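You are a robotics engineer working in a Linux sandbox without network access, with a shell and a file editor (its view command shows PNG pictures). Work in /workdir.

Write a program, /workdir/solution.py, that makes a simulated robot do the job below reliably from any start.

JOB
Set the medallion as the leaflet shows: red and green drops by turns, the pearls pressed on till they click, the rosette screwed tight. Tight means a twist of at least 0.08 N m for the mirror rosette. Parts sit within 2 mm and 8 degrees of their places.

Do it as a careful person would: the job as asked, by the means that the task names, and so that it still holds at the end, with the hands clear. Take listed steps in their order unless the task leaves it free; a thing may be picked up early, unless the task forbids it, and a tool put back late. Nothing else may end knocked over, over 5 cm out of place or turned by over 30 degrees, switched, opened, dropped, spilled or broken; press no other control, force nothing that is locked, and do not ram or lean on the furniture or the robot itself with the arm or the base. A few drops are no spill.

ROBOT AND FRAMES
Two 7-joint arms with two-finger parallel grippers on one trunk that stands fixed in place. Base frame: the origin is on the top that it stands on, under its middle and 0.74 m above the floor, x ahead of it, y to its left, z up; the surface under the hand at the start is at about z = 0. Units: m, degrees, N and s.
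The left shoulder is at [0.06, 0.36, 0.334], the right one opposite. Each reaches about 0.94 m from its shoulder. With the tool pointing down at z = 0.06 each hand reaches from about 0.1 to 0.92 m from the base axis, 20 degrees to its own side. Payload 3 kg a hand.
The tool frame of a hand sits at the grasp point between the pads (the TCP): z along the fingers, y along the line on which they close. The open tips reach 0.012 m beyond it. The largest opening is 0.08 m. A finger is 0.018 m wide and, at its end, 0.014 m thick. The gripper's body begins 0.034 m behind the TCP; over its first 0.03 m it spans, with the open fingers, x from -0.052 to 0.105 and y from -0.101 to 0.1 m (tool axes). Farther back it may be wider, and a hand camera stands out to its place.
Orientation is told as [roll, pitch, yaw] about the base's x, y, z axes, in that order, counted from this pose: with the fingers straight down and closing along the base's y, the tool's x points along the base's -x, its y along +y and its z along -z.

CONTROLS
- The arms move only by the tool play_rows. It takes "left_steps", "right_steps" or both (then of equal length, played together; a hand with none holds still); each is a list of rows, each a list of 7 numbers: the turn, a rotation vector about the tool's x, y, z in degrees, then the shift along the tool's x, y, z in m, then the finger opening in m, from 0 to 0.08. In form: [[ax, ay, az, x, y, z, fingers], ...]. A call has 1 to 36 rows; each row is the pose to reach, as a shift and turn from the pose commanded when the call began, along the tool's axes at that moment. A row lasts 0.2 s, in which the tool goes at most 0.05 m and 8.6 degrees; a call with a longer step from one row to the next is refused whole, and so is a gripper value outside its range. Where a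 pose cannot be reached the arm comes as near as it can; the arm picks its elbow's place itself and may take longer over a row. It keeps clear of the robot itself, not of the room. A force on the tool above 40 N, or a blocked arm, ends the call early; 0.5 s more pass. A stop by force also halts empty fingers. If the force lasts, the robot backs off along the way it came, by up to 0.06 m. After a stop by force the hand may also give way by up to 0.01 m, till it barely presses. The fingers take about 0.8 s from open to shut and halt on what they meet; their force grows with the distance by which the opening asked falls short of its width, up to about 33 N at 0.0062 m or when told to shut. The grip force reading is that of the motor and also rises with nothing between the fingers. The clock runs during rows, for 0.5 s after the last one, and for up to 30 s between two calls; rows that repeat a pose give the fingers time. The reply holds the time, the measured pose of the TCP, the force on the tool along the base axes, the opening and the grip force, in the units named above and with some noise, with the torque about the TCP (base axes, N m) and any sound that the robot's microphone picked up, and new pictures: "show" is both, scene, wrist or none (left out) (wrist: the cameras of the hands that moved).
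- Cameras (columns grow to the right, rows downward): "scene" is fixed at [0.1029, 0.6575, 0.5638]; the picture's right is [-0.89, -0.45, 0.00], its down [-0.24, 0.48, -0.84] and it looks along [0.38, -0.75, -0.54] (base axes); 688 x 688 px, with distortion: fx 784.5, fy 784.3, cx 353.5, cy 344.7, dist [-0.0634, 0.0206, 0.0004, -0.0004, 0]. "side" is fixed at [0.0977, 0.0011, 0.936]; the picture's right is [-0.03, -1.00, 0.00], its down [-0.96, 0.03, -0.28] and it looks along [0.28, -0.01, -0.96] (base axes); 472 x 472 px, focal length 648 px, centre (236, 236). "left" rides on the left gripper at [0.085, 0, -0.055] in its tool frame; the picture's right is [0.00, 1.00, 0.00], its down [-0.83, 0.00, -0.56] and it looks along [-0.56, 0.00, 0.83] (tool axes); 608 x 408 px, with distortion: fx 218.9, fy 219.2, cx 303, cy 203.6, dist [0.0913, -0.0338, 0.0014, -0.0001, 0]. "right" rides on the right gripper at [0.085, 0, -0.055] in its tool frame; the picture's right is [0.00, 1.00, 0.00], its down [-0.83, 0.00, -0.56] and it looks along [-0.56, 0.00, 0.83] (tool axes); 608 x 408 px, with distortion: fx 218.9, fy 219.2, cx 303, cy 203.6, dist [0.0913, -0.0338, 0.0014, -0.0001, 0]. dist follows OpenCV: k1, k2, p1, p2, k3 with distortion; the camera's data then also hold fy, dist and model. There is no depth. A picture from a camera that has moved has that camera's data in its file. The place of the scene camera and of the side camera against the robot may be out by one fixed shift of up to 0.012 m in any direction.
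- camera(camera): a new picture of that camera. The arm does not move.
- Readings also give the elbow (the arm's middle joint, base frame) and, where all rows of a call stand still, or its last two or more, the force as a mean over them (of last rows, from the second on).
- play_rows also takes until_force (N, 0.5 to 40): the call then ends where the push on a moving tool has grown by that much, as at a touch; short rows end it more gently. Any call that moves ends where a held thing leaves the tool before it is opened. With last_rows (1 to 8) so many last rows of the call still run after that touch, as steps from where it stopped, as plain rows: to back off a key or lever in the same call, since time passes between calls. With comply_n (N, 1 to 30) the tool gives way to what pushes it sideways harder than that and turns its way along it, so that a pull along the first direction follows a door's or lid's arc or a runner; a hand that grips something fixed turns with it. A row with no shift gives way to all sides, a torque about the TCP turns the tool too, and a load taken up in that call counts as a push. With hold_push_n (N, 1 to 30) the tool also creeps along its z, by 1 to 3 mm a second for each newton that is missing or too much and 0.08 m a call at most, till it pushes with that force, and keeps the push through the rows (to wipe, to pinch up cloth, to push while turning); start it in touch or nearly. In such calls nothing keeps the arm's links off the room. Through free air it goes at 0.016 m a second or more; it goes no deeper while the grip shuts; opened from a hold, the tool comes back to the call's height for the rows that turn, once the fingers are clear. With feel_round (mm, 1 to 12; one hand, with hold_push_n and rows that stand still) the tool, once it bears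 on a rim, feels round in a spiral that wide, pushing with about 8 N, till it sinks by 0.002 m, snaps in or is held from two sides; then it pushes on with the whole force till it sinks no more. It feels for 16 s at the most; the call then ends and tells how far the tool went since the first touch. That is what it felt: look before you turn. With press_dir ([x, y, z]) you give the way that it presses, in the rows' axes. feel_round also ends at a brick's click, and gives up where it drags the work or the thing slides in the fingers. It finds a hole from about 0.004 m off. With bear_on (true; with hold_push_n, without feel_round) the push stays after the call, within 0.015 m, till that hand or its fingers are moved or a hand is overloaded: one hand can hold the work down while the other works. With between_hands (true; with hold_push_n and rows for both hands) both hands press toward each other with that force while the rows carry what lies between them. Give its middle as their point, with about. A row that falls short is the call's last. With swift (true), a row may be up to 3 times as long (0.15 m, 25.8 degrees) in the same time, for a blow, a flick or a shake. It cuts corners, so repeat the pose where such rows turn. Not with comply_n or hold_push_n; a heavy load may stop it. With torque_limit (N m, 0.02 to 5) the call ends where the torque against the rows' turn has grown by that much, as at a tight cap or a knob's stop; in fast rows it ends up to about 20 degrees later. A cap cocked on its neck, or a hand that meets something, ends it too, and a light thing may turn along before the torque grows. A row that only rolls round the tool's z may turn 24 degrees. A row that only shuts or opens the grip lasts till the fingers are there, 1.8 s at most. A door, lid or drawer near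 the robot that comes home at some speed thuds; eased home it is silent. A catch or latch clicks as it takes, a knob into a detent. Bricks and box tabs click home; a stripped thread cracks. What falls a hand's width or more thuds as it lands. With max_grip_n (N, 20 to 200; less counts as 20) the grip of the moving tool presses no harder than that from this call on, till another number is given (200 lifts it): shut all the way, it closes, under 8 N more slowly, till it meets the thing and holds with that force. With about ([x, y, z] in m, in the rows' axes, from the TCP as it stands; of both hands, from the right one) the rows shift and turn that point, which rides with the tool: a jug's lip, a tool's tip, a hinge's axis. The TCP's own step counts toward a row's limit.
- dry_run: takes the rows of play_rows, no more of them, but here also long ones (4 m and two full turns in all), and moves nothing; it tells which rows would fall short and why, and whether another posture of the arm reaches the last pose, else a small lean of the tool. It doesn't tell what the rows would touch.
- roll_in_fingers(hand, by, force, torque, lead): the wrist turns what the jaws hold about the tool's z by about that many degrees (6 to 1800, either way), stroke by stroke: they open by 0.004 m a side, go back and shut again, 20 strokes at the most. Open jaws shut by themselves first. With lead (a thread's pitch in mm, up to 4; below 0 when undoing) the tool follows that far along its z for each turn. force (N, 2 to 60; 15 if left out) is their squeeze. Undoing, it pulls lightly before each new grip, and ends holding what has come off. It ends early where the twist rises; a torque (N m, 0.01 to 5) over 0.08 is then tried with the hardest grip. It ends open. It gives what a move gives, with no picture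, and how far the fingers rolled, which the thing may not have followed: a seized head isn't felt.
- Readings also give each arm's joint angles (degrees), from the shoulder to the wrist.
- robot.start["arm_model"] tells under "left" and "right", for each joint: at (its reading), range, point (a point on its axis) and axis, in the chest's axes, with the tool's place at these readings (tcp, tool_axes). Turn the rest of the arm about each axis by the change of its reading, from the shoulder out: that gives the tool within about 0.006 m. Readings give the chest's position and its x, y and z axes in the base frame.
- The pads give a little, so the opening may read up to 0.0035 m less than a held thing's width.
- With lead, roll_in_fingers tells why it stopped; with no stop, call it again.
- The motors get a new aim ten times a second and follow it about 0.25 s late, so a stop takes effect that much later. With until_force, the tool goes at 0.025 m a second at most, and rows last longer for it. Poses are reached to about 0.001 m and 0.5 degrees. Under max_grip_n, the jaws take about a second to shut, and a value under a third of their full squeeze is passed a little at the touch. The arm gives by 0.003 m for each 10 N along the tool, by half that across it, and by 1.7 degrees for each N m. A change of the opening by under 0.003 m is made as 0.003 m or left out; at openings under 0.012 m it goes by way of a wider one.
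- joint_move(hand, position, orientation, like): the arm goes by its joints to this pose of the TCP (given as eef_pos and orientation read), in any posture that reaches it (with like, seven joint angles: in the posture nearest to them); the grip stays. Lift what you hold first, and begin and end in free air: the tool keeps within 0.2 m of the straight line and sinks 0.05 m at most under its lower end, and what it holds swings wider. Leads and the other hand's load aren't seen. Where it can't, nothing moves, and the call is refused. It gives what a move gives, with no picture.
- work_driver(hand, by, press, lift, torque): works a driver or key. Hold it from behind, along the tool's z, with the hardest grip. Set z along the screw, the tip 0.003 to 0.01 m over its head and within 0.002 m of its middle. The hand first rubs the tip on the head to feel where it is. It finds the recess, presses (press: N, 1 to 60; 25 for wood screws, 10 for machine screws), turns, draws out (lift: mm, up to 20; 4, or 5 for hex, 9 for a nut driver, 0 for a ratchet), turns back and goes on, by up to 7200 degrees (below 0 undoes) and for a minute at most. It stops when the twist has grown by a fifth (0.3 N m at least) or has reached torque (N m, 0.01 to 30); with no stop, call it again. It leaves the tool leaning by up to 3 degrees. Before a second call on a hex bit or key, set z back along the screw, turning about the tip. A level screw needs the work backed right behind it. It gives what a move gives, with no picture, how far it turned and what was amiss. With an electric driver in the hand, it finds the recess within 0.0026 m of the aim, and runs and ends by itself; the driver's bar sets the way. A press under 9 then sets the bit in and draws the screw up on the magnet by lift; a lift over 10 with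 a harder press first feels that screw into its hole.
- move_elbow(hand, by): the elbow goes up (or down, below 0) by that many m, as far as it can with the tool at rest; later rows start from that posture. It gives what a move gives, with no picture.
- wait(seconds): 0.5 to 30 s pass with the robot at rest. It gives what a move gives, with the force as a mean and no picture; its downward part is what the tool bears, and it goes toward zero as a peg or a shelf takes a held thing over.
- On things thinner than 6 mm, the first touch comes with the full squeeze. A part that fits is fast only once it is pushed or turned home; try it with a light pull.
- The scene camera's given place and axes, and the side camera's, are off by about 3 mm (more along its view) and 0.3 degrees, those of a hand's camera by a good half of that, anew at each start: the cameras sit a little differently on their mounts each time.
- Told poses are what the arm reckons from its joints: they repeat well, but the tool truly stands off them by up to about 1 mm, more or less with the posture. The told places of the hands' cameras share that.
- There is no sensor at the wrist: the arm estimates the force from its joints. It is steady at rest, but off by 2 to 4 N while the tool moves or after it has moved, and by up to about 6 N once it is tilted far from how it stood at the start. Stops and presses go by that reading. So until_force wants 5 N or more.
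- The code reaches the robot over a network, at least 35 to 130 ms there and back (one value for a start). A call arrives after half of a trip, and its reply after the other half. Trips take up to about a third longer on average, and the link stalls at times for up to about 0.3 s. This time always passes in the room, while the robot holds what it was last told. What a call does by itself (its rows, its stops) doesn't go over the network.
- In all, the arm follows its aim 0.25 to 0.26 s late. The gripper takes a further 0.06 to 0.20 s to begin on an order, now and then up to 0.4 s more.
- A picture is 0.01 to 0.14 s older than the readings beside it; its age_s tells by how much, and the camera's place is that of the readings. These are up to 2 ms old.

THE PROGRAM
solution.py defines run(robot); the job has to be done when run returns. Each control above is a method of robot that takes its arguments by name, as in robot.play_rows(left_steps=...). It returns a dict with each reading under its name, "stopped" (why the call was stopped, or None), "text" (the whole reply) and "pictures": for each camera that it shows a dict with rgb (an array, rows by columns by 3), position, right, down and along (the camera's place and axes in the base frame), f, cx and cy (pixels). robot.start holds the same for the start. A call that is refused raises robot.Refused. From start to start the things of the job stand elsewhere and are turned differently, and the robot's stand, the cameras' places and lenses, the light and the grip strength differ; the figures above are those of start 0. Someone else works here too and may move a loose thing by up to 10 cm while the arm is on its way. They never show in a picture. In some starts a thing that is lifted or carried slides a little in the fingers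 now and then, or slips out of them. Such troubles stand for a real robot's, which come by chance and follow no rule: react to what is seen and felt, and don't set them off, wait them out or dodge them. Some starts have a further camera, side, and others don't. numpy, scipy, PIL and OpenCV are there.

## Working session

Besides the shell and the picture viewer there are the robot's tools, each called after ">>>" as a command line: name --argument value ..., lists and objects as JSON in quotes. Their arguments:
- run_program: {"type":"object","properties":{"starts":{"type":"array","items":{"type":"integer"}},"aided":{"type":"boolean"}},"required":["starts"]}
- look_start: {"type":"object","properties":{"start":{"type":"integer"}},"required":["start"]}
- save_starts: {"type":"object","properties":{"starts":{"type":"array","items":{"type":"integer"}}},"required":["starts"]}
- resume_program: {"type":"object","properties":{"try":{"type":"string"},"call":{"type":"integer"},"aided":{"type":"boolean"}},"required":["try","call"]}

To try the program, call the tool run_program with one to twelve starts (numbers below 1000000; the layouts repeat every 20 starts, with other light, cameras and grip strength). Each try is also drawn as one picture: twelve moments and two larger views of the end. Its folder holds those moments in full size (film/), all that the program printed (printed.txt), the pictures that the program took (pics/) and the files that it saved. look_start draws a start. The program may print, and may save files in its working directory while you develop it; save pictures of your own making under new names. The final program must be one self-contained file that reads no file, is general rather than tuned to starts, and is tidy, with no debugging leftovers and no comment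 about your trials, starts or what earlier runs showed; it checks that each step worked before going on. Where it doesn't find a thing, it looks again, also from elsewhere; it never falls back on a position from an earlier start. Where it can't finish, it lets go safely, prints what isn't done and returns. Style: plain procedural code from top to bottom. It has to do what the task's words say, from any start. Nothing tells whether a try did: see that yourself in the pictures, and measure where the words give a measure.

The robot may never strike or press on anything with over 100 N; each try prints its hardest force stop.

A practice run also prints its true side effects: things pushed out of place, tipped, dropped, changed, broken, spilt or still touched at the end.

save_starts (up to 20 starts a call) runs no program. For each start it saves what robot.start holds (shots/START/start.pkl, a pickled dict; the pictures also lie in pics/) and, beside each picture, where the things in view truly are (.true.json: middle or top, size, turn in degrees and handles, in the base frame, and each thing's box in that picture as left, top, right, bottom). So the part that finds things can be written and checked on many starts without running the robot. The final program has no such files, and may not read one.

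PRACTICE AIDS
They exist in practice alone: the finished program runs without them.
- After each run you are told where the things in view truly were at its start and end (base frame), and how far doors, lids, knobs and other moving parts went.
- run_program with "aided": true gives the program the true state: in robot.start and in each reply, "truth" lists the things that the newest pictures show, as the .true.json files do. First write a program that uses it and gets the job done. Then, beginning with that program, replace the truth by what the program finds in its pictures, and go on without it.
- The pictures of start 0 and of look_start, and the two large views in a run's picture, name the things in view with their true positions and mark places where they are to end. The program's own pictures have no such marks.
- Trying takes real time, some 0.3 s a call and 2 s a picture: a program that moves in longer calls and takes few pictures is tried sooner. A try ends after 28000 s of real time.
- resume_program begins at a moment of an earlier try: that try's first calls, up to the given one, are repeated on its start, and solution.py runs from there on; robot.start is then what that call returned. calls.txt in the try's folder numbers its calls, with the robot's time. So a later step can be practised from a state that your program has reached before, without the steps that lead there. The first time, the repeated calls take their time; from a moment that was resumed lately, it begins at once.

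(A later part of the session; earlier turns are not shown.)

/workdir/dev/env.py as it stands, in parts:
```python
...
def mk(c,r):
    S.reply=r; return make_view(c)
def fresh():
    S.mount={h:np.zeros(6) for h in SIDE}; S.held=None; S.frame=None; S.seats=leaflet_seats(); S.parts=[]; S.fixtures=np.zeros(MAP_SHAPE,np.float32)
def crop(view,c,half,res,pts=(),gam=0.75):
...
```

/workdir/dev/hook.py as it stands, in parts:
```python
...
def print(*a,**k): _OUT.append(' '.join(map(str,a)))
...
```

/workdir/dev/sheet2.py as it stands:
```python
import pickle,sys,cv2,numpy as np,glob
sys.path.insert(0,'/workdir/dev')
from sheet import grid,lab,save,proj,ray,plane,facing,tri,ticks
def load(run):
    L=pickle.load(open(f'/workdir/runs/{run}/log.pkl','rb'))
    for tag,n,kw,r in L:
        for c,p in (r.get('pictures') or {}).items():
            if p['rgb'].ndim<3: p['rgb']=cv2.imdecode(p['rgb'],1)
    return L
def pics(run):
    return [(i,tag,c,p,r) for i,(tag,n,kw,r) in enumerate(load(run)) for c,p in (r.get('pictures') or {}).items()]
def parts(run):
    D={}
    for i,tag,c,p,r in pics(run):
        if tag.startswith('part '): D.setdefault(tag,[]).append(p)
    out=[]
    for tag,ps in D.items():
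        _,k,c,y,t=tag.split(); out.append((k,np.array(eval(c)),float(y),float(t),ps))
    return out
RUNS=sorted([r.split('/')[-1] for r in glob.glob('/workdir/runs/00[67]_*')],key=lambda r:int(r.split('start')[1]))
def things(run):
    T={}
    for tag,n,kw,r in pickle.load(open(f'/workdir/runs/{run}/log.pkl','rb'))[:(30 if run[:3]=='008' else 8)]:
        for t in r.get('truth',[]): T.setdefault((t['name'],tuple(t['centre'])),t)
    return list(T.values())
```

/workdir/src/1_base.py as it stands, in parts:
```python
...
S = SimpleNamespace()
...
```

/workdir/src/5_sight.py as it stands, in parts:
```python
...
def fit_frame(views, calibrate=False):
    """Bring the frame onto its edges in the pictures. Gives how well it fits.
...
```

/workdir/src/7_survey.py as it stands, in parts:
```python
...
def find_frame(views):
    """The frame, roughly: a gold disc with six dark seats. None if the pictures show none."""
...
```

View /workdir/v/a.png

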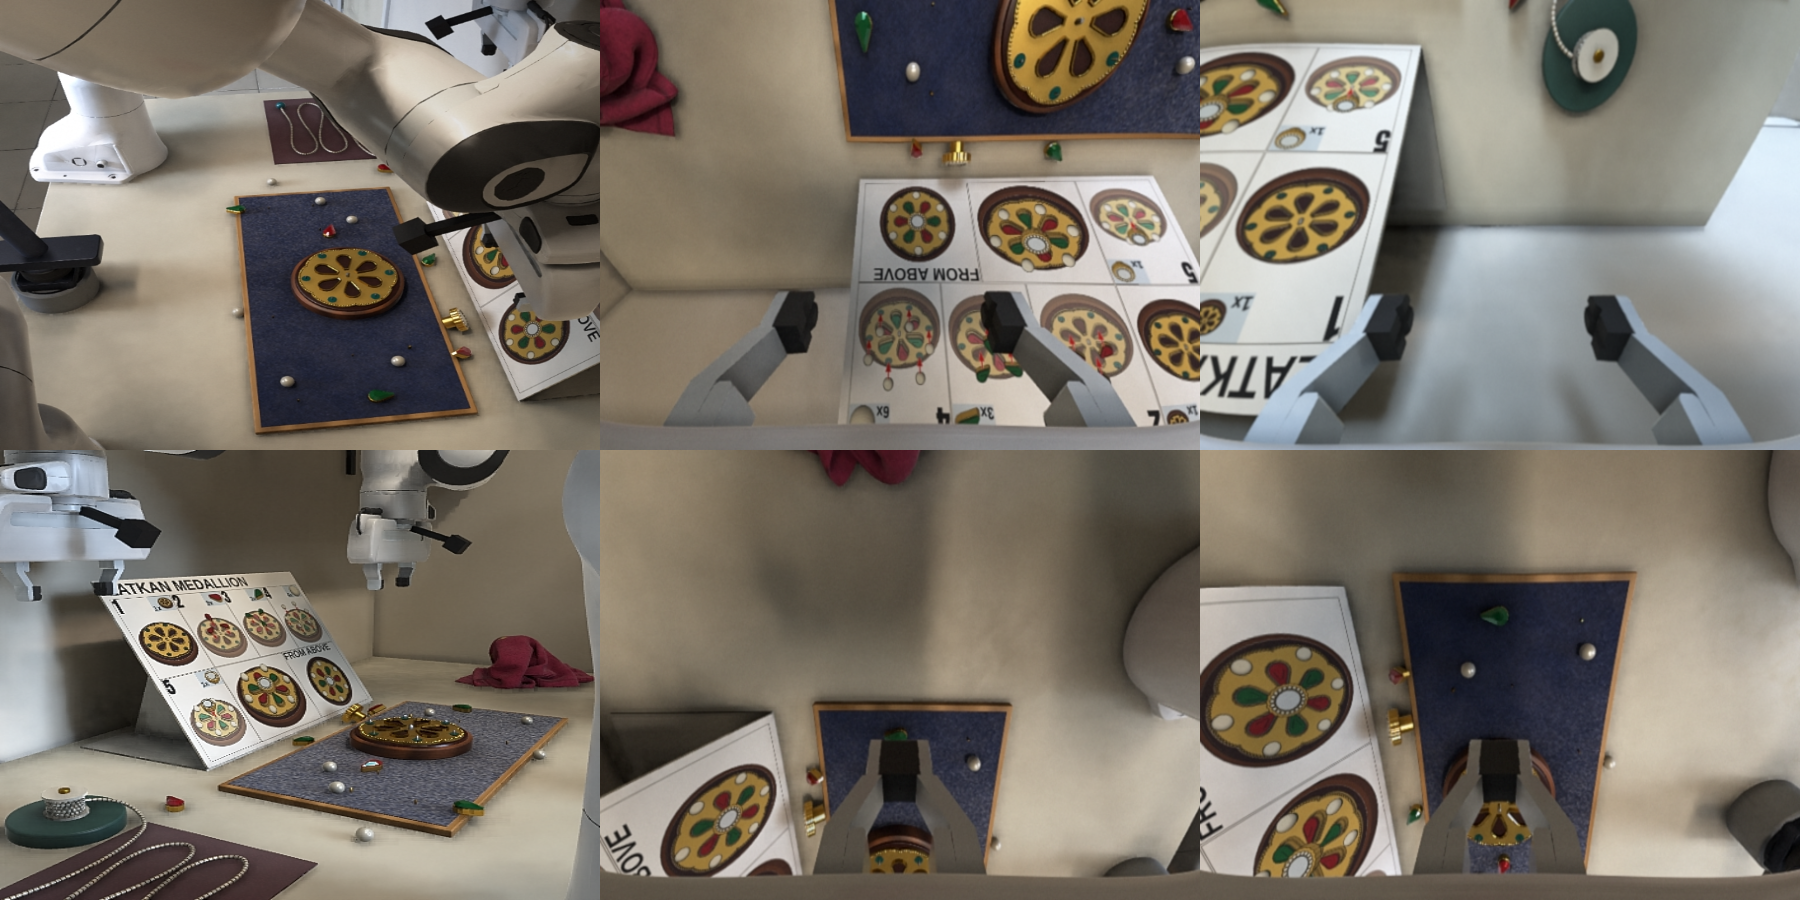

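```bash
cd /workdir && python - <<'E'
import pickle,glob,numpy as np
np.set_printoptions(precision=3,suppress=True,linewidth=200)
for f in sorted(glob.glob('runs/00[6789]_*/log.pkl')):
    L=pickle.load(open(f,'rb'))
    R=[r for t,n,kw,r in L if 'left_eef_pos' in r]
    r=max(R,key=lambda r:r['left_eef_pos'][1]+r['left_eef_pos'][2])
    lean=[(i,[l for l in r2['text'].split('\n') if 'leant' in l or 'blocked' in l]) for i,(t,n,kw,r2) in enumerate(L) if 'leant' in r2['text']]
    print(f[5:17],r['left_eef_pos'],r['left_joint angles'],r['left_elbow'],lean[:3])
E
grep -v 'stops so far: [0-9]*$' runs/009_start40/out.txt | sed -n '4,400p' | cut -c1-230 | grep -v 'in hand\|  frame' | head -230
```

```text
006_start0/l [0.379, 0.5001, 0.3502] [-144.5, 58.0, 132.4, 147.7, -39.3, 81.7, 11.9] [-0.099, 0.548, 0.5489] []
006_start7/l [0.3804, 0.4999, 0.3501] [-11.7, -37.4, -10.6, 150.5, -7.0, 66.6, -17.3] [-0.068, 0.3489, 0.6341] []
006_start8/l [0.3808, 0.5, 0.3501] [-9.1, -37.7, -12.9, 150.4, -8.6, 66.8, -16.0] [-0.0711, 0.3581, 0.633] []
006_start9/l [0.3796, 0.5002, 0.3497] [-3.1, -38.8, -18.2, 150.4, -12.4, 67.5, -12.8] [-0.0779, 0.3777, 0.6289] []
007_start1/l [0.381, 0.4998, 0.35] [-3.6, -38.4, -17.7, 150.2, -11.8, 67.4, -13.0] [-0.0759, 0.377, 0.6299] []
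007_start11/ [0.3799, 0.4999, 0.3502] [-13.1, -37.4, -9.5, 150.6, -6.0, 66.5, -18.3] [-0.067, 0.3438, 0.6338] []
007_start12/ [0.3807, 0.5004, 0.3505] [-144.7, 57.5, 132.4, 147.5, -38.9, 81.3, 11.8] [-0.0978, 0.547, 0.551] []
007_start14/ [0.3796, 0.4999, 0.3504] [-40.2, -38.1, 14.7, 150.4, 10.0, 67.2, -32.5] [-0.027, 0.259, 0.6318] [(1, ['the left wrist leant on something, up to 41 N', 'stopped in row 3 (left hand): the arm was blocked; the commanded pose is now the measured one']), (2, ['the left wrist leant on something, up to 19 N']), (3, ['the left wrist leant on something, up to 10 N'])]
007_start17/ [0.3804, 0.5003, 0.35] [2.9, -40.1, -23.6, 150.0, -15.8, 68.4, -9.6] [-0.0839, 0.4, 0.6238] []
007_start18/ [0.3785, 0.5001, 0.3508] [-145.2, 57.2, 132.9, 147.7, -38.6, 81.5, 11.6] [-0.0991, 0.5441, 0.5519] []
007_start3/l [0.3781, 0.5005, 0.351] [-145.2, 58.0, 132.7, 147.9, -38.9, 81.4, 11.5] [-0.101, 0.5461, 0.5489] []
007_start6/l [0.3795, 0.4999, 0.3496] [-63.8, -45.1, 34.7, 149.3, 24.9, 72.1, -46.3] [0.0239, 0.182, 0.6051] [(1, ['the left wrist leant on something, up to 42 N', 'stopped in row 6 (left hand): the arm was blocked; the commanded pose is now the measured one']), (2, ['the left wrist leant on something, up to 4 N'])]
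008_start20/ [0.4059, 0.4396, 0.3382] [1.8, -35.9, -13.6, 150.9, -8.4, 64.8, -5.4] [-0.0602, 0.3829, 0.6371] [(1, ['the left wrist leant on something, up to 41 N', 'stopped in row 10 (left hand): the arm was blocked (hand on something outside); the commanded pose is now the measured one']), (2, ['the left wrist leant on something, up to 5 N'])]
008_start21/ [0.4498, 0.3784, 0.3314] [2.1, -27.7, -4.7, 146.5, -2.0, 61.2, -1.1] [-0.0141, 0.369, 0.652] [(1, ['the left wrist leant on something, up to 34 N', 'stopped in row 6 (left hand): the arm was blocked (hand on something outside); the commanded pose is now the measured one']), (2, ['the left wrist leant on something, up to 6 N'])]
008_start29/ [0.4455, 0.3504, 0.331] [10.0, -28.5, -8.1, 147.0, -4.1, 61.7, 4.7] [-0.0161, 0.3849, 0.651] [(1, ['the left wrist leant on something, up to 60 N', 'stopped in row 8 (left hand): the arm was blocked; the commanded pose is now the measured one'])]
008_start34/ [0.3809, 0.5001, 0.3499] [-10.4, -37.4, -11.7, 150.4, -7.7, 66.7, -16.6] [-0.0689, 0.353, 0.6341] []
008_start37/ [0.4253, 0.4116, 0.3349] [-1.2, -32.0, -6.3, 149.1, -3.9, 63.2, -4.9] [-0.038, 0.367, 0.6462] [(1, ['the left wrist leant on something, up to 47 N', 'stopped in row 6 (left hand): the arm was blocked; the commanded pose is now the measured one']), (2, ['the left wrist leant on something, up to 4 N']), (3, ['the left wrist leant on something, up to 6 N'])]
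009_start40/ [0.3794, 0.5013, 0.3494] [-66.4, -46.0, 36.4, 149.1, 26.6, 73.0, -47.5] [0.0319, 0.1751, 0.6009] [(1, ['the left wrist leant on something, up to 58 N', 'stopped in row 10 (left hand): the arm was blocked; the commanded pose is now the measured one']), (2, ['the left wrist leant on something, up to 24 N', 'stopped in row 2 (left hand): the arm was blocked (hand on something outside); the commanded pose is now the measured one']), (3, ['the left wrist leant on something, up to 22 N', 'stopped (left hand): the arm was blocked; the commanded pose is now the measured one'])]
009_start45/ [0.3768, 0.4993, 0.3519] [-40.4, -38.9, 14.8, 150.7, 10.0, 67.5, -32.8] [-0.0299, 0.256, 0.6299] []
009_start50/ [0.5431, 0.1336, 0.2705] [19.1, 1.7, 6.1, 126.1, -0.3, 52.3, 25.4] [0.143, 0.322, 0.6481] []
009_start59/ [0.3781, 0.1601, 0.3283] [23.9, -30.6, 7.7, 149.1, 4.5, 61.3, 28.4] [-0.027, 0.3869, 0.6479] []
survey [ 0.4 -0.   0. ] [('red', [364.0, 81.0, 16.0], 0, 1.0), ('red', [480.0, 259.0, 6.0], 0, 1.0), ('red', [481.0, -189.0, 6.0], 62, 1.0), ('green', [374.0, -245.0, 17.0], 0, 1.0), ('green', [235.0, 154.0, 16.0], 0, 1.0), ('gree
== 56.6 left red [363.8  81.3  16.4]
  seen red [364.1  80.7  16.6] tilt 0.0 yaw -107.47567957589173 198.68251456201935
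  costs None 0.38808679513893546
  plan False 0.39 [364.1  80.7  22.6] [  0.   0. 165.] 0.03599303
  grip [-0.1 -0.  -0.5] width 0.027 0.02795
      >> 33 play_rows stops so far: 3 / stopped in row 9 (left hand): the force on the tool changed by as much as was asked; the commanded pose now lies on the row's line, as far along as the tool got
  down [ 0.5 -0.8  0.1] [305.9  66.   23. ] [0.0, 0.1, -179.9] tilt 0.09999997963754326
== 91.9 left red [306.6  65.2  16.6]
  seen red [306.3  65.5  16.5] tilt 0.0 yaw -93.25045087451639 231.66106680959027
  plan True 0.15 [306.   60.   27.5] [  0.    0.  -93.3] 0.026807420031723816
  grip [-0.7  0.1 -0.4] width 0.0152 0.016807420031723818
  lowered [[-0.1, -0.4, -0.4], [-0.0, 0.9, -0.3], [0.2, -0.5, 0.1]] [-0.1  0.2  0.3] height -0.3 [-0.6, 0.1, 1.8]
  home? red -90 [ 0.7  0.2 -0. ] [-5.  2. -0.] 0.62 [np.True_, np.True_, np.True_]
== 121.7 left red [479.9 259.5   6.3]
  seen red [480.5 258.7   6.1] tilt 0.0 yaw 149.1953969166702 197.41085075328803
  costs None 0.8731300619213014
  plan False 0.87 [480.9 259.4  13.9] [   0.   12. -115.] 0.03596851
  grip [-0.1  0.   0.3] width 0.0266 0.02795
      >> 68 play_rows stops so far: 3 / stopped in row 9 (left hand): the force on the tool changed by as much as was asked; the commanded pose now lies on the row's line, as far along as the tool got
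  down [ 0.2 -0.1 -0.3] [306.7  65.2  24.4] [-0.1, 10.1, 135.2] tilt 1.902532969480362
== 152.2 left red [306.2  65.8  16.6]
  seen red [305.7  66.1  16.3] tilt 0.0 yaw 39.50382845220672 177.18235099530602
  plan True 0.13 [309.9  69.6  27.3] [   0.     0.  -140.5] 0.026807420031723816
  grip [-0.5  0.5 -0.1] width 0.0152 0.016807420031723818
  lowered [[0.3, -0.9, 0.3], [-0.4, -0.2, -0.5], [0.3, 0.7, 0.8]] [0.2 0.  0.8] height -0.8 [-2.2, 0.8, 1.3]
  home? red 30 [ 0.3  0.2 -0.4] [-8. -2.  1.] 0.68 [np.True_, np.True_, np.True_]
== 187.6 right red [ 481.1 -188.9    5.9]
  seen red [ 481.8 -185.2   12.5] tilt 40.87384587023734 yaw 22.415152296157828 228.64376882356672
  costs None 2.098143604660117
  plan False 2.1 [ 488.9 -183.4   16.2] [0. 0. 5.] 0.024858676
  grip [-0.1 -0.6 -0.1] width 0.0155 0.01680742
      >> 104 play_rows stops so far: 3 / stopped in row 9 (right hand): the force on the tool changed by as much as was asked; the commanded pose now lies on the row's line, as far along as the tool got
  down [ 0.3 -0.1 -0.5] [282.9  54.6  26.3] [-0.2, -25.1, -179.9] tilt 15.732508414687764
== 223.9 right red [288.3  53.9  19.3]
  seen red [290.6  56.4  16.3] tilt 0.0 yaw -165.1324469178614 157.13589568272022
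  plan True 0.23 [285.3  55.   27.3] [   0.     0.  -165.1] 0.026807420031723816
  grip [0.5 0.2 0.4] width 0.0152 0.016807420031723818
  lowered [[-0.4, 0.3, -0.8], [-0.5, -0.3, -0.1], [0.3, -0.5, 0.0]] [ 0.2 -0.   0.6] height -0.6 [-0.3, -0.6, 4.1]
  home? red 150 [-0.5 -0.  -0.8] [-13.   7.  -4.] 0.66 [np.True_, np.True_, np.True_]
== 255.6 right red [344.4 -25.1  40.6]
  seen red [344.7 -25.6  40.3] tilt 0.0 yaw 148.75092877096557 164.7150746462639
  costs 2.1470414440650103 1.2539475743430186
  plan True 2.15 [339.9 -22.8  51.3] [  0.    0.  148.8] 0.026807420031723816
  grip [0.3 0.6 0.5] width 0.0152 0.016807420031723818
      >> 142 play_rows stops so far: 3 / stopped in row 7 (right hand): the force on the tool changed by as much as was asked; the commanded pose now lies on the row's line, as far along as the tool got
  lowered [[0.5, 0.2, -0.3], [-0.5, -0.1, 0.1], [0.4, -0.6, -0.0]] [0.4 0.1 0.3] height -0.3 [0.8, -0.3, -0.9]
  home? red 150 [ 0.5 -0.5 -1. ] [-6.  9. -1.] 0.64 [np.True_, np.True_, np.True_]
== 284.3 right red [343.5 -25.5  40.3]
  seen red [342.9 -25.6  40.5] tilt 0.0 yaw 149.3787495752238 160.70404220479662
  costs 6.148524194388447 1.2505714525667626
  plan False 1.25 [340.4 -24.   51. ] [  0.   0. 150.] 0.024806432
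  grip [ 0.  -0.2 -0.2] width 0.0152 0.01680742
      >> 161 play_rows stops so far: 3 / stopped in row 10 (right hand): the force on the tool changed by as much as was asked; the commanded pose now lies on the row's line, as far along as the tool got
  down [0.8 0.3 0. ] [279.5  43.7  27.2] [0.0, -0.1, 150.0] tilt 0.09999999614051613
== 308.2 right red [282.8  42.3  16.5]
  seen red [283.3  41.9  16.6] tilt 0.0 yaw 148.5815497103503 148.95775918441038
  plan True 0.12 [278.6  44.8  27.6] [  0.    0.  148.6] 0.026807420031723816
  grip [-0.3  0.1  0.2] width 0.0152 0.016807420031723818
  lowered [[0.4, 0.4, -0.1], [-0.1, -0.1, -0.0], [-0.2, -0.3, -0.3]] [ 0.5 -0.2  0.5] height -0.5 [0.8, 0.4, 2.4]
  home? red 150 [ 0.5 -0.5 -2. ] [ 5.  7. -6.] 0.65 [np.True_, np.True_, np.True_]
== 336.8 right red [343.3 -25.9  40.7]
  seen red [343.  -25.2  40.5] tilt 0.0 yaw 149.65251260219404 164.814927803324
  costs 2.3996565795876847 1.649863523480964
  plan True 2.4 [338.3 -22.4  51.5] [  0.    0.  149.7] 0.02280742003172382
  grip [ 0.5 -0.4  0.4] width 0.0152 0.016807420031723818
      >> 199 play_rows stops so far: 3 / stopped in row 7 (right hand): the force on the tool changed by as much as was asked; the commanded pose now lies on the row's line, as far along as the tool got
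  lowered [[0.1, -0.1, -0.3], [-0.4, 0.0, -0.0], [0.6, -0.1, 0.4]] [ 0.5  0.2 -1.7] height 1.7 [1.3, 0.6, 0.8]
      >> 204 play_rows stops so far: 3 / stopped in row 7 (right hand): the force on the tool changed by as much as was asked; the commanded pose now lies on the row's line, as far along as the tool got
  lowered [[0.4, -0.3, 0.2], [-0.3, -0.4, -0.3], [0.4, 0.0, 0.6]] [-0.3 -0.5 -1.3] height 1.3 [0.4, 0.3, 0.2]
  home? red 150 [ 0.2 -0.9 -1.5] [13.  7. -4.] 0.65 [np.True_, np.True_, np.True_]
== 370.9 right red [343.5 -24.9  40.1]
  seen red [343.3 -24.9  40.5] tilt 0.0 yaw 149.63578176884127 163.07880505442847
  costs 6.148755710248231 1.2499034872458017
  plan False 1.25 [340.7 -23.4  51. ] [  0.   0. 150.] 0.02480708
  grip [-0.7 -0.1 -0. ] width 0.0152 0.01680742
  down [0.3 0.3 0.1] [278.9  43.9  27. ] [0.0, -0.1, 149.9] tilt 0.10000000083117953
== 393.6 right red [282.3  42.3  16.6]
  seen red [282.8  42.2  16.5] tilt 0.0 yaw 148.4471979352964 153.98799669267774
  plan True 0.12 [278.2  45.1  27.5] [  0.    0.  148.4] 0.026807420031723816
  grip [-0.3 -0.2  0. ] width 0.0152 0.016807420031723818
      >> 240 play_rows stops so far: 3 / stopped in row 6 (right hand): the force on the tool changed by as much as was asked; the commanded pose now lies on the row's line, as far along as the tool got
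  lowered [[-0.1, -0.5, -0.5], [-0.5, 0.7, 0.3], [0.6, -0.5, 0.1]] [ 0.3 -0.1 -2.2] height 2.2 [-0.4, -0.4, -0.6]
  lowered [[0.6, -0.6, -0.6], [-0.3, -0.2, 0.8], [-0.1, -0.0, -0.4]] [ 0.1 -0.4  0.1] height -0.2 [-1.0, -0.6, 2.5]
  home? red 150 [-0.  -0.8 -1.2] [ 6. 11. -6.] 0.63 [np.True_, np.True_, np.True_]
== 426.8 right red [343.6 -25.4  40.4]
  seen red [344.1 -25.4  40.4] tilt 0.0 yaw 150.673506136733 170.6743306278645
  costs 2.1520039545198735 1.2510066887880376
  plan True 2.15 [339.3 -22.7  51.4] [  0.    0.  150.7] 0.026807420031723816
  grip [-0.6 -0.2 -0.7] width 0.0152 0.016807420031723818
  lowered [[0.2, -0.3, 0.0], [-0.5, 0.3, 0.2], [0.3, -0.0, -0.2]] [ 0.  -0.3  0.7] height -0.7 [-0.7, -0.9, 1.1]
  home? red 150 [ 0.2 -0.9 -2.2] [19.  4. -2.] 0.67 [np.True_, np.True_, np.True_]
== 455.0 right red [343.7 -24.4  40.2]
  seen red [343.7 -24.1  40.6] tilt 0.0 yaw 149.1272391533625 171.69916962564852
  costs 6.146899480582675 1.2514051926591483
  plan False 1.25 [341.1 -22.6  51.1] [  0.   0. 150.] 0.024805471
  grip [ 0.  -0.3  0.6] width 0.0152 0.01680742
      >> 285 play_rows stops so far: 3 / stopped in row 9 (right hand): the force on the tool changed by as much as was asked; the commanded pose now lies on the row's line, as far along as the tool got
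  down [-0.5  0.7  0.5] [279.6  43.8  26.4] [0.1, 0.0, 149.9] tilt 0.10000000000019954
== 477.7 right red [281.5  42.7  17. ]
  seen red [282.7  42.9  16.5] tilt 0.0 yaw 148.64955502983108 149.09811812439224
  plan True 0.12 [278.   45.8  27.5] [  0.    0.  148.6] 0.026807420031723816
  grip [0.5 0.  0.5] width 0.0152 0.016807420031723818
  lowered [[0.3, -0.0, 0.1], [0.1, -0.1, 0.4], [-0.5, 0.0, -0.5]] [ 0.4 -0.1  0.5] height -0.5 [1.2, -0.5, 2.5]
  home? red 150 [ 0.4 -0.8 -1.3] [13.  9. -4.] 0.66 [np.True_, np.True_, np.True_]
== 505.6 right red [343.6 -24.3  40.5]
  seen red [343.3 -24.   40.3] tilt 0.0 yaw 149.70277445410153 164.86297797354172
  costs 6.1480695849969464 1.2495886490165864
  plan False 1.25 [340.7 -22.5  50.8] [  0.   0. 150.] 0.024807196
  grip [-0.1 -0.6  0.3] width 0.0152 0.01680742
      >> 321 play_rows stops so far: 3 / stopped in row 10 (right hand): the force on the tool changed by as much as was asked; the commanded pose now lies on the row's line, as far along as the tool got
  down [-0.5  0.  -0.1] [279.6  44.1  26.7] [0.0, 0.1, 150.0] tilt 0.099999999008855
== 529.8 right red [281.5  42.   16.4]
  seen red [282.2  42.2  16.4] tilt 0.0 yaw 149.25051309522775 141.35628453877686
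  plan True 0.12 [277.4  45.   27.4] [  0.    0.  149.3] 0.026807420031723816
  grip [ 0.5 -0.1 -0.1] width 0.0152 0.016807420031723818
      >> 338 play_rows stops so far: 3 / stopped in row 7 (right hand): the force on the tool changed by as much as was asked; the commanded pose now lies on the row's line, as far along as the tool got
  lowered [[-0.0, -0.2, -0.6], [0.3, -0.2, -0.0], [0.1, 0.3, -0.1]] [ 0.1 -0.2 -0.4] height 0.4 [-0.5, 1.0, -0.5]
  home? red 150 [ 0.4 -0.3 -1.1] [-7.  5. -3.] 0.65 [np.True_, np.True_, np.True_]
== 558.5 right green [ 374.1 -245.4   16.6]
  seen green [ 374.3 -244.8   16.4] tilt 0.0 yaw 179.80895941865947 206.78050672518862
  plan True 0.31 [ 368.8 -244.7   27.4] [  0.    0.  179.8] 0.026807420031723816
  grip [0.4 0.5 0.2] width 0.0152 0.016807420031723818
      >> 358 play_rows stops so far: 3 / stopped in row 7 (right hand): the force on the tool changed by as much as was asked; the commanded pose now lies on the row's line, as far along as the tool got
  lowered [[0.1, 0.4, -0.6], [-0.0, -1.0, -0.1], [0.6, 0.4, 0.4]] [-0.3  0.2  0.6] height -0.6 [1.1, -1.5, 1.0]
  home? green 90 [0.4 0.1 0.3] [-6.  2.  1.] 0.73 [np.True_, np.True_, np.True_]
== 593.0 right green [234.9 154.2  15.8]
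  seen green [236.1 153.9  16.5] tilt 0.0 yaw -4.581625576010982 232.43286454499915
  plan True 0.18 [241.5 153.4  27.5] [  0.    0.  175.4] 0.026807420031723816
  grip [-0.   0.4  0.1] width 0.0152 0.016807420031723818
      >> 379 play_rows stops so far: 3 / stopped in row 8 (right hand): the force on the tool changed by as much as was asked; the commanded pose now lies on the row's line, as far along as the tool got
  lowered [[-0.2, 0.7, 0.7], [0.4, -0.5, 0.1], [-0.6, 0.0, -0.5]] [0.6 0.1 0.1] height -0.1 [-1.2, 0.9, -0.5]
  home? green -30 [ 0.1 -0.2 -0.6] [ 4. -1. -1.] 0.67 [np.True_, np.True_, np.True_]
== 625.6 right green [488.4   4.8   5.9]
  seen green [490.1   4.8   6.9] tilt 0.0 yaw -129.79129875372402 258.7910426824739
  costs None 3.439948679445482
  plan False 3.44 [492.6   4.3  12.9] [  0.   0. -10.] 0.034068573
  grip [0.2 0.3 0.3] width 0.0248 0.02795
      >> 395 dry_run right hand would fall short: row 26, 27, 28, 29, 30, 31, 32, 33, 34, 35, 36 (row 26: the arm would meet the robot's body; short by 0.001 m and 73.0 degrees; another posture of the arm reaches the last pose)
      >> 396 dry_run right hand would fall short: row 27, 28, 29, 30, 31, 32, 33 (row 27: the arm would meet the robot's body; short by 0.002 m and 77.0 degrees; another posture of the arm reaches the last pose)
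      >> 399 play_rows stops so far: 3 / stopped in row 10 (right hand): the force on the tool changed by as much as was asked; the commanded pose now lies on the row's line, as far along as the tool got
  down [ 0.4  0.5 -0.7] [283.9  49.4  23. ] [-0.1, 0.1, 29.8] tilt 0.14142131773729794
== 659.2 right green [282.4  48.5  16.6]
  seen green [282.1  49.3  16.7] tilt 0.0 yaw -90.05744740675861 191.92343794283815
  plan True 0.32 [282.1  43.8  27.7] [ 0.   0.  89.9] 0.026807420031723816
  grip [-0.2 -0.2 -0.1] width 0.0152 0.016807420031723818
      >> 416 play_rows stops so far: 3 / stopped in row 8 (right hand): the force on the tool changed by as much as was asked; the commanded pose now lies on the row's line, as far along as the tool got
  lowered [[-0.3, -0.0, -0.0], [-0.5, -0.0, -0.3], [0.8, -0.4, -0.3]] [ 0.5  0.2 -0.3] height 0.3 [-1.3, -1.2, 0.9]
  home? green -150 [-0.3 -0.3 -0.8] [ 8. -7.  4.] 0.63 [np.True_, np.True_, np.True_]
== 695.3 right green [342.8 -53.3  40.8]
  seen green [343.  -52.6  40.4] tilt 0.0 yaw -148.89623173524058 183.48719661981252
  costs None 3.619614778747085
  plan False 3.62 [336.2 -56.8  50.9] [ 0.  0. 35.] 0.020768575
  grip [-0.1 -0.2  0. ] width 0.0155 0.01680742
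      >> 434 play_rows stops so far: 3 / stopped in row 10 (right hand): the force on the tool changed by as much as was asked; the commanded pose now lies on the row's line, as far along as the tool got
  down [ 0.2 -0.3 -0.2] [275.3  43.8  27. ] [0.0, 0.2, 30.0] tilt 0.20000001039436685
== 727.2 right green [282.2  47.7  16.3]
  seen green [282.2  46.7  16.4] tilt 0.0 yaw -157.04090914346375 155.14512573570946
  plan True 0.41 [277.1  44.5  27.4] [   0.    0. -157.] 0.026807420031723816
  grip [ 0.7 -0.8 -0.2] width 0.0152 0.016807420031723818
      >> 451 play_rows stops so far: 3 / stopped in row 7 (right hand): the force on the tool changed by as much as was asked; the commanded pose now lies on the row's line, as far along as the tool got
  lowered [[0.1, -0.2, -0.3], [0.1, -0.0, 0.5], [0.3, -0.1, -0.2]] [-0.1  0.6  1.2] height -1.2 [-1.0, -0.5, 0.0]
  home? green -150 [ 0.3  0.3 -0.2] [ 5. -3.  1.] 0.67 [np.True_, np.True_, np.True_]
== 761.2 right pearl [359.5 163.   16. ]
  hole 0.0 66.96769956549976 0.9081111452882527 0.9548683840123032
  seen pearl [361.5 162.5  15.7] tilt 0.0 yaw -1.277881069109333e-11 0
  plan True 0.17 [361.5 162.5  23.7] [   0.    0. -160.] 0.025508768003212008
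  grip [-0.5  0.6 -0.1] width 0.0144 0.01550876800321201
      >> 471 play_rows stops so far: 3 / stopped in row 8 (right hand): the force on the tool changed by as much as was asked; the commanded pose now lies on the row's line, as far along as the tool got
  lowered [[0.3, -0.4, -0.7], [-0.0, 0.4, 0.7], [0.4, -0.3, -0.0]] [ 0.7 -0.1 -3.2] height 3.2 [-0.3, -0.9, 0.2]
      >> 477 play_rows stops so far: 3 / stopped in row 5 (right hand): the force on the tool changed by as much as was asked; the commanded pose now lies on the row's line, as far along as the tool got
    press [0.2 0.3 4. ] [-1.4, 0.0, -0.9]
    press [0.2 0.4 3.9] [-1.6, -0.3, 1.2]
    press [0.4 0.3 3.7] [-2.7, 0.1, 6.2]
    press [0.6 0.7 3.5] [-4.1, -2.0, 10.3]
    press [0.8 0.7 3.2] [-3.8, -1.6, 12.8]
    press [0.5 0.7 2.6] [-5.0, -1.5, 14.2]
    press [0.6 0.7 2.6] [-5.1, -2.0, 16.8]
    press [0.7 0.7 2.5] [-6.2, -3.2, 22.8]
    press [0.8 0.8 2.5] [-6.9, -3.8, 26.2]
    press [0.9 0.8 2.4] [-7.7, -4.4, 29.3]
    press [0.9 0.9 2.4] [-6.1, -5.0, 31.9]
  home? pearl 120 [ 0.  -0.   1.9] [-0. -0. -0.] 0.83 [np.True_, np.True_, np.True_]
== 807.2 right pearl [ 403.  -192.5   16. ]
  hole 0.0 66.18718060008793 0.9526791408780589 0.9706874856774933
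  seen pearl [ 403.6 -192.4   15.7] tilt 0.0 yaw -1.6246724393744897e-11 0
  plan True 0.0 [ 403.6 -192.4   23.7] [ 0.  0. 95.] 0.025508768003212008
  grip [-0.6 -0.3 -0.1] width 0.0144 0.01550876800321201
      >> 506 play_rows stops so far: 3 / stopped in row 8 (right hand): the force on the tool changed by as much as was asked; the commanded pose now lies on the row's line, as far along as the tool got
  lowered [[0.1, -0.7, 0.2], [-0.2, 0.1, -0.5], [0.9, -0.0, 0.1]] [ 0.3  0.  -3.2] height 3.2 [-1.1, 0.1, -0.7]
      >> 512 play_rows stops so far: 3 / stopped in row 4 (right hand): the force on the tool changed by as much as was asked; the commanded pose now lies on the row's line, as far along as the tool got
    press [0.6 0.3 4.1] [-1.9, 0.0, 0.3]
    press [0.7 0.4 4. ] [-2.2, -0.2, 2.6]
    press [1.  0.6 3.9] [-2.3, -0.4, 5.3]
    press [0.9 0.8 3.7] [-1.7, -1.4, 10.8]
    press [1.1 0.7 3.6] [-2.9, -0.5, 14.5]
    press [0.7 0.6 2.8] [-2.7, -1.6, 16.2]
    press [0.7 0.6 2.7] [-4.9, -3.3, 18.6]
    press [0.7 0.6 2.7] [-4.2, -4.3, 25.0]
    press [0.7 0.6 2.6] [-4.3, -2.5, 26.8]
    press [0.8 0.7 2.6] [-5.5, -4.9, 31.1]
    press [1.  0.7 2.6] [-5.1, -3.1, 33.5]
  home? pearl 300 [-0.   0.1  1.8] [-0. -0. -0.] 0.83 [np.True_, np.True_, np.True_]
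== 849.2 right pearl [398.5 106.   16. ]
  hole 0.0 66.96769956549976 0.9349557911583865 0.9696929696696387
  seen pearl [399.6 106.6  15.7] tilt 0.0 yaw -8.707895970339774e-12 0
  plan True 0.0 [399.6 106.6  23.7] [  0.   0. 125.] 0.025508768003212008
  grip [ 0.2 -0.4  0.2] width 0.0141 0.01550876800321201
      >> 541 play_rows stops so far: 3 / stopped in row 7 (right hand): the force on the tool changed by as much as was asked; the commanded pose now lies on the row's line, as far along as the tool got
  lowered [[0.0, -0.1, 0.2], [-0.2, 0.3, -0.4], [0.9, -0.1, 0.8]] [ 0.  -0.6 -3.9] height 3.9 [-0.6, -2.2, 0.9]
      >> 547 play_rows stops so far: 3 / stopped in row 5 (right hand): the force on the tool changed by as much as was asked; the commanded pose now lies on the row's line, as far along as the tool got
    press [-0.3  0.3  4.5] [-1.0, -0.4, 0.7]
    press [-0.2  0.3  4.4] [-1.3, -0.7, 3.3]
    press [-0.1  0.4  4.3] [-2.1, -0.9, 6.5]
    press [-0.1  0.5  4.1] [-1.7, -1.7, 13.1]
    press [0.5 0.5 3.9] [-4.2, -1.7, 16.6]
    press [0.  0.4 3.2] [-4.2, -2.7, 17.2]
    press [0.2 0.3 3.1] [-6.0, -2.4, 20.3]
    press [0.2 0.3 3. ] [-4.8, -2.7, 26.2]
    press [0.3 0.3 3. ] [-5.6, -3.3, 30.2]
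    press [0.3 0.2 3. ] [-6.3, -3.3, 33.4]
  home? pearl 240 [0.1 0.1 1.6] [-0.  0. -0.] 0.83 [np.True_, np.True_, np.True_]
== 897.2 left pearl [ 274.  -210.5   16. ]
  hole 0.0 63.97584661077483 0.9738788533464715 0.9555745206430831
  seen pearl [ 275.5 -210.5   15.4] tilt 0.0 yaw -4.34487334472186e-12 0
  plan True 0.04 [ 275.5 -210.5   23.4] [   0.    0. -125.] 0.025508768003212008
  grip [0.4 0.2 0. ] width 0.0144 0.01550876800321201
      >> 575 play_rows stops so far: 3 / stopped in row 9 (left hand): the force on the tool changed by as much as was asked; the commanded pose now lies on the row's line, as far along as the tool got
  down [-0.4 -0.8 -0. ] [396.1  78.3  23.7] [-0.2, 0.2, -105.1] tilt 0.1414205947137545
survey [ 0.4 -0.   0. ] [('rosette', [583.0, -199.0, 19.0], 146, 1.0), ('red', [373.0, -76.0, 27.0], 14, 1.0), ('rosette', [597.0, -243.0, 7.0], 118, 1.0), ('rosette', [487.0, -130.0, 14.0], 57, 1.0), ('rosette', [614.0, -200.0, -
```

```bash
cd /workdir && grep -v 'stops so far: [0-9]*$' runs/009_start40/out.txt | sed -n '/== 897.2/,$p' | cut -c1-420 | head -60; python - <<'E'
import pickle,glob,json
L=pickle.load(open('runs/009_start40/log.pkl','rb'))
for i in (482,483): print(i,L[i][3]['text'])
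print(L[483][3].keys())
for f in sorted(glob.glob('runs/00[6789]_*/log.pkl')):
    L=pickle.load(open(f,'rb'))
    for i,(t,n,kw,r) in enumerate(L):
        if 'blocked' in r['text'] and i<3: print(f[5:17],i,r['left_eef_pos'],L[0][3]['left_eef_pos'])
T=json.load(open(sorted(glob.glob('shots/0/pics/*scene.true.json'))[0]))
print([t for t in (T if isinstance(T,list) else T.get('things',T)) if 'pearl' not in t['name'] and 'stone' not in t['name']][:8])
E
```

```text
== 897.2 left pearl [ 274.  -210.5   16. ]
  hole 0.0 63.97584661077483 0.9738788533464715 0.9555745206430831
  seen pearl [ 275.5 -210.5   15.4] tilt 0.0 yaw -4.34487334472186e-12 0
  plan True 0.04 [ 275.5 -210.5   23.4] [   0.    0. -125.] 0.025508768003212008
  grip [0.4 0.2 0. ] width 0.0144 0.01550876800321201
    in hand [-0.4 -0.2  8. ] moved [ 0.  -0.2  0. ] [-0. -0.  0.] 0.79
    in hand [-0.3  0.   8. ] moved [0.  0.2 0. ] [-0.  0. -0.] 0.84
  frame 0.49 [ 0.  -0.5  0.8] 1.3358792355636362
      >> 575 play_rows stops so far: 3 / stopped in row 9 (left hand): the force on the tool changed by as much as was asked; the commanded pose now lies on the row's line, as far along as the tool got
  down [-0.4 -0.8 -0. ] [396.1  78.3  23.7] [-0.2, 0.2, -105.1] tilt 0.1414205947137545
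survey [ 0.4 -0.   0. ] [('rosette', [583.0, -199.0, 19.0], 146, 1.0), ('red', [373.0, -76.0, 27.0], 14, 1.0), ('rosette', [597.0, -243.0, 7.0], 118, 1.0), ('rosette', [487.0, -130.0, 14.0], 57, 1.0), ('rosette', [614.0, -200.0, -0.0], 98, 1.0), ('pearl', [394.0, 79.0, 16.0], 0, 0.94), ('pearl', [289.0, 238.0, 6.0], 0, 0.49), ('pearl', [222.0, -78.0, 6.0], 0, 0.44), ('pearl', [478.0, 304.0, 6.0], 0, 0.12), ('pearl', 
== 951.6 right pearl [394.  79.  16.]
  hole 0.0 80.28485062792993 0.45312711221602875 0.623562928915781
  seen pearl [396.1  78.3  15.8] tilt 0.0 yaw 5.89433601891644e-13 0
  plan True 0.01 [396.1  78.3  23.8] [  0.   0. 125.] 0.025508768003212008
  grip [-0.2  0.4  0.1] width 0.0144 0.01550876800321201
    in hand [-0.1 -0.1  7.8] moved [-0.2 -0.1 -0. ] [-0.  0.  0.] 0.8
    in hand [0.4 0.1 7.9] moved [0.4 0.1 0.1] [ 0.  0. -0.] 0.77
  frame 0.61 [ 0.3  0.4 -0.4] -0.3846056804598963
      >> 610 play_rows stops so far: 3 / stopped in row 5 (right hand): the force on the tool changed by as much as was asked; the commanded pose now lies on the row's line, as far along as the tool got
  lowered [[0.9, 0.1, -0.5], [-0.2, -0.1, 0.6], [-0.3, -0.4, 0.0]] [ 0.1 -0.4 -6.5] height 6.5 [-1.0, -0.7, 0.1]
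      >> 615 play_rows stops so far: 3 / stopped in row 7 (right hand): the force on the tool changed by as much as was asked; the commanded pose now lies on the row's line, as far along as the tool got
  lowered [[-0.2, -0.4, 0.0], [0.3, 0.6, -0.6], [0.0, -0.7, 1.0]] [-0.2  0.4 -3.5] height 3.5 [-0.3, -0.7, 0.8]
      >> 621 play_rows stops so far: 3 / stopped in row 6 (right hand): the force on the tool changed by as much as was asked; the commanded pose now lies on the row's line, as far along as the tool got
    press [-0.3  0.   3.5] [0.3, -0.2, 1.0]
    press [-0.2  0.1  3.4] [0.3, -0.3, 2.9]
    press [0.1 0.2 3.3] [0.0, -0.7, 5.2]
    press [0.3 0.4 3.2] [-2.1, -1.7, 10.7]
    press [0.5 0.6 3.1] [-2.9, -2.3, 13.3]
    press [0.3 0.4 3. ] [-1.7, -1.0, 15.4]
    press [0.5 0.8 2.2] [-3.0, -0.9, 16.4]
    press [0.6 0.8 2.1] [-5.1, -0.8, 18.5]
    press [0.6 0.9 2.1] [-4.2, -1.6, 23.3]
    press [0.8 0.9 2. ] [-7.4, -2.2, 26.9]
    press [0.8 0.9 2. ] [-5.6, -2.4, 28.9]
    press [1.  1.  1.9] [-7.1, -3.0, 34.5]
  frame 0.5719166605254488 [369.8 -37.9  35.5] -0.3148329189998968
  home? pearl 60 [0.1 0.2 0.4] [-0. -0. -0.] 0.83 [np.True_, np.True_, np.True_]
== 1015.8 right pearl [289. 238.   6.]
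  hole 0.061692360263904525 41.5177852538465 0.6771298275615074 0.6681798221818026
  seen pearl [295.5 238.5   5.4] tilt 0.0 yaw 1.5481977878201874e-11 0
  plan True 0.03 [295.5 238.5  13.4] [  0.   0. 125.] 0.025508768003212008
  grip [-0.4  0.2  0. ] width 0.0144 0.01550876800321201
    in hand [ 0.1 -0.   7.9] moved [-0.3 -0.  -0.1] [ 0.  0. -0.] 0.86
    in hand [ 0.2 -0.1  7.9] moved [ 0.1 -0.1  0. ] [ 0.  0. -0.] 0.77
  frame 0.36 [-0.3  0.4  0.7] -0.3354429525103248
      >> 651 play_rows stops so far: 3 / stopped in row 9 (right hand): the force on the tool changed by as much as was asked; the commanded pose now lies on the row's line, as far along as the tool got
  down [ 0.4  0.4 -0.3] [281.7  42.1  23.6] [0.1, 0.1, 134.9] tilt 0.31622606724576213
survey [ 0.4 -0.   0. ] [('rosette', [488.0, -130.0, 10.0], 60, 1.0), ('pearl', [280.0, 42.0, 16.0], 0, 0.81), ('pearl', [225.0, -77.0, 6.0], 0, 0.41), ('pearl', [235.0, -75.0, 16.0], 0, 0.08), ('pearl', [487.0, 303.0, 6.0], 0, 0.07)]
== 1066.1 left pearl [280.   41.5  16. ]
  hole 0.0 63.97584661077483 0.8862660063420281 0.9642763045409014
  seen pearl [282.2  41.8  16.4] tilt 0.0 yaw 2.7294165509409324e-12 0
  plan True 0.0 [282.2  41.8  24.4] [   0.    0. -125.] 0.025508768003212008
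  grip [0.3 0.1 0.5] width 0.0144 0.01550876800321201
    in hand [-0.4  0.   7.5] moved [-0.1  0.  -0. ] [-0.  0.  0.] 0.84
    in hand [-0.2  0.1  7.5] moved [0.2 0.  0. ] [-0. -0. -0.] 0.76
  frame 0.36 [-0.4 -1.5  0.8] -0.5417658902028575
      >> 678 play_rows stops so far: 3 / stopped in row 9 (left hand): the force on the tool changed by as much as was asked; the commanded pose now lies on the row's line, as far along as the tool got
  down [ 0.6 -0.2  0.7] [282.1  42.2  23.3] [-0.1, -0.2, -119.8] tilt 0.3000049411727561
survey [ 0.4 -0.   0. ] [('rosette', [490.0, -131.0, 6.0], 59, 1.0), ('pearl', [282.0, 42.0, 16.0], 0, 0.81), ('pearl', [226.0, -77.0, 6.0], 0, 0.17), ('pearl', [501.0, 294.0, 6.0], 0, 0.07), ('pearl', [480.0, 304.0, 6.0], 0, 0.05), ('pearl', [507.0, -99.0, 6.0], 0, 0.05)]
482 t: 797.2
left_eef_pos: [0.3797, 0.5003, 0.3498]
left_orientation: [0.0, 0.0, 0.1]
left_force: [-1.3, 0.8, -0.6]
left_wrist_torque: [-0.06, -0.37, -0.11]
left_width: 0.0403
left_grasp_force: 0.0
left_joint angles: [-30.5, -37.0, 6.1, 150.7, 4.0, 66.3, -27.1]
left_elbow: [-0.0429, 0.2891, 0.6361]
right_eef_pos: [0.3424, 0.008, 0.0623]
right_orientation: [-0.2, 0.4, 119.9]
right_force: [-5.0, -1.5, 14.2]
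right_wrist_torque: [0.17, -0.19, -0.11]
right_width: 0.0
right_grasp_force: 22.9
right_joint angles: [-65.6, -34.6, 125.8, 138.9, 57.2, 32.7, -106.8]
right_elbow: [0.0301, -0.1331, 0.567]
right joints allow a turn about the tool's z of: [200.0, -130.0]
chest position: [-0.0002, -0.0, 0.3339]
chest axes: [[1.0, 0.0, 0.0002], [0.0, 1.0, 0.0], [-0.0002, 0.0, 1.0]]
heard: snap
stops so far: 3
483 t: 798.0
left_eef_pos: [0.3797, 0.5003, 0.3498]
left_orientation: [0.0, 0.0, 0.1]
left_force: [-1.3, 0.7, -0.7]
left_wrist_torque: [-0.04, -0.34, -0.12]
left_width: 0.0403
left_grasp_force: 0.1
left_joint angles: [-30.5, -37.0, 6.1, 150.7, 4.0, 66.3, -27.1]
left_elbow: [-0.0429, 0.2891, 0.6361]
right_eef_pos: [0.3425, 0.008, 0.0623]
right_orientation: [-0.2, 0.4, 119.9]
right_force: [-5.1, -2.0, 16.8]
right_wrist_torque: [0.16, -0.18, -0.11]
right_width: 0.0
right_grasp_force: 22.8
right_joint angles: [-65.6, -34.6, 125.8, 138.9, 57.2, 32.6, -106.8]
right_elbow: [0.0301, -0.1331, 0.567]
right joints allow a turn about the tool's z of: [200.0, -130.0]
chest position: [-0.0002, -0.0, 0.3339]
chest axes: [[1.0, 0.0, 0.0002], [0.0, 1.0, 0.0], [-0.0002, 0.0, 1.0]]
stops so far: 3
dict_keys(['stopped', 'text', 't', 'left_eef_pos', 'left_orientation', 'left_force', 'left_wrist_torque', 'left_width', 'left_grasp_force', 'left_joint angles', 'left_elbow', 'right_eef_pos', 'right_orientation', 'right_force', 'right_wrist_torque', 'right_width', 'right_grasp_force', 'right_joint angles', 'right_elbow', "right joints allow a turn about the tool's z of", 'chest position', 'chest axes', 'stops so far', 'pictures', 'real'])
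007_start14/ 1 [0.4244, 0.2588, 0.3296] [0.4388, 0.2069, 0.3286]
007_start6/l 1 [0.4057, 0.4554, 0.3388] [0.4966, 0.3053, 0.3083]
008_start20/ 1 [0.4054, 0.4393, 0.3383] [0.5346, 0.1648, 0.2965]
008_start21/ 1 [0.4498, 0.3784, 0.3314] [0.5223, 0.2587, 0.3195]
008_start29/ 1 [0.4453, 0.3502, 0.3309] [0.5431, 0.1353, 0.3103]
008_start37/ 1 [0.4253, 0.4116, 0.3349] [0.5021, 0.2743, 0.3203]
009_start40/ 1 [0.4012, 0.4721, 0.3388] [0.6112, 0.2405, 0.2615]
009_start40/ 2 [0.3997, 0.4718, 0.3386] [0.6112, 0.2405, 0.2615]
[{'name': 'mirror rosette', 'centre': [0.486, -0.13, 0.015], 'size': [0.037, 0.037, 0.024], 'yaw': 14.0, 'tilt': 62, 'foot_top_z': [-0.009, 0.039], 'box': [338, 315, 364, 342]}, {'name': 'medallion leaflet', 'centre': [0.619, -0.057, 0.133], 'size': [0.42, 0.193, 0.265], 'yaw': -90.0, 'tilt': 0, 'foot_top_z': [0.0, 0.265], 'box': [68, 99, 370, 457]}, {'name': 'reel holder', 'centre': [0.53, 0.34, 0.023], 'size': [0.1, 0.1, 0.046], 'yaw': -90.0, 'tilt': 0, 'foot_top_z': [0.0, 0.046], 'box': [19, 523, 136, 621]}, {'name': 'medallion frame', 'centre': [0.37, -0.04, 0.026], 'size': [0.144, 0.144, 0.032], 'yaw': -90.0, 'tilt': 0, 'foot_top_z': [0.01, 0.042], 'box': [345, 347, 467, 432]}]
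```

```bash
cd /workdir && cat > dev/t11.py <<'E'
exec(open('/workdir/dev/env.py').read())
run='009_start40'
P=sh.pics(run)
fresh()
V=[mk(c,r) for i,tag,c,p,r in P if 4<=i<=7]
S.frame=find_frame(V)
fit_frame([mk(c,r) for i,tag,c,p,r in P if 8<=i<=11],True)
fit_frame([mk(c,r) for i,tag,c,p,r in P if 17<=i<=20 and c=='left'],True)
print(S.frame.p,S.mount)
print([(i,c) for i,tag,c,p,r in P if i<24 or 560<i<690])
ims=[]
for i,tag,c,p,r in P:
    if i in (570,646,673,605):
        v=mk(c,r); ims.append(crop(v,S.frame.p,0.085,0.00034))
print(len(ims))
cv2.imwrite('/workdir/v/a.png',cv2.cvtColor(np.hstack(ims),cv2.COLOR_RGB2BGR))
E
python dev/t11.py
```

```text
[ 0.37 -0.04  0.03] {'left': array([-0.,  0.,  0., -0.,  0.,  0.]), 'right': array([ 0., -0., -0., -0.,  0.,  0.])}
[(0, 'scene'), (0, 'right'), (0, 'left'), (0, 'side'), (4, 'right'), (5, 'right'), (6, 'right'), (7, 'right'), (8, 'right'), (9, 'right'), (10, 'right'), (11, 'right'), (13, 'left'), (14, 'left'), (15, 'left'), (16, 'left'), (17, 'left'), (18, 'left'), (19, 'left'), (20, 'left'), (21, 'left'), (22, 'left'), (23, 'left'), (562, 'left'), (563, 'left'), (564, 'left'), (566, 'left'), (570, 'left'), (572, 'left'), (578, 'left'), (579, 'left'), (580, 'left'), (581, 'left'), (582, 'left'), (583, 'left'), (585, 'right'), (586, 'right'), (587, 'right'), (588, 'right'), (589, 'right'), (590, 'right'), (591, 'right'), (592, 'right'), (593, 'right'), (594, 'right'), (595, 'right'), (596, 'right'), (597, 'right'), (598, 'right'), (600, 'right'), (604, 'right'), (606, 'right'), (634, 'right'), (635, 'right'), (636, 'right'), (637, 'right'), (638, 'right'), (639, 'right'), (640, 'right'), (642, 'right'), (646, 'right'), (648, 'right'), (654, 'right'), (655, 'right'), (656, 'right'), (657, 'right'), (658, 'right'), (660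, 'left'), (661, 'left'), (662, 'left'), (663, 'left'), (664, 'left'), (665, 'left'), (666, 'left'), (667, 'left'), (669, 'left'), (673, 'left'), (675, 'left'), (681, 'left'), (682, 'left'), (683, 'left'), (684, 'left'), (686, 'right'), (687, 'right'), (688, 'right'), (689, 'right')]
3
```

```bash
cd /workdir && sed -i 's/(570,646,673,605)/(572,648,675,606)/' dev/t11.py && python dev/t11.py | tail -1
```

```text
4
```

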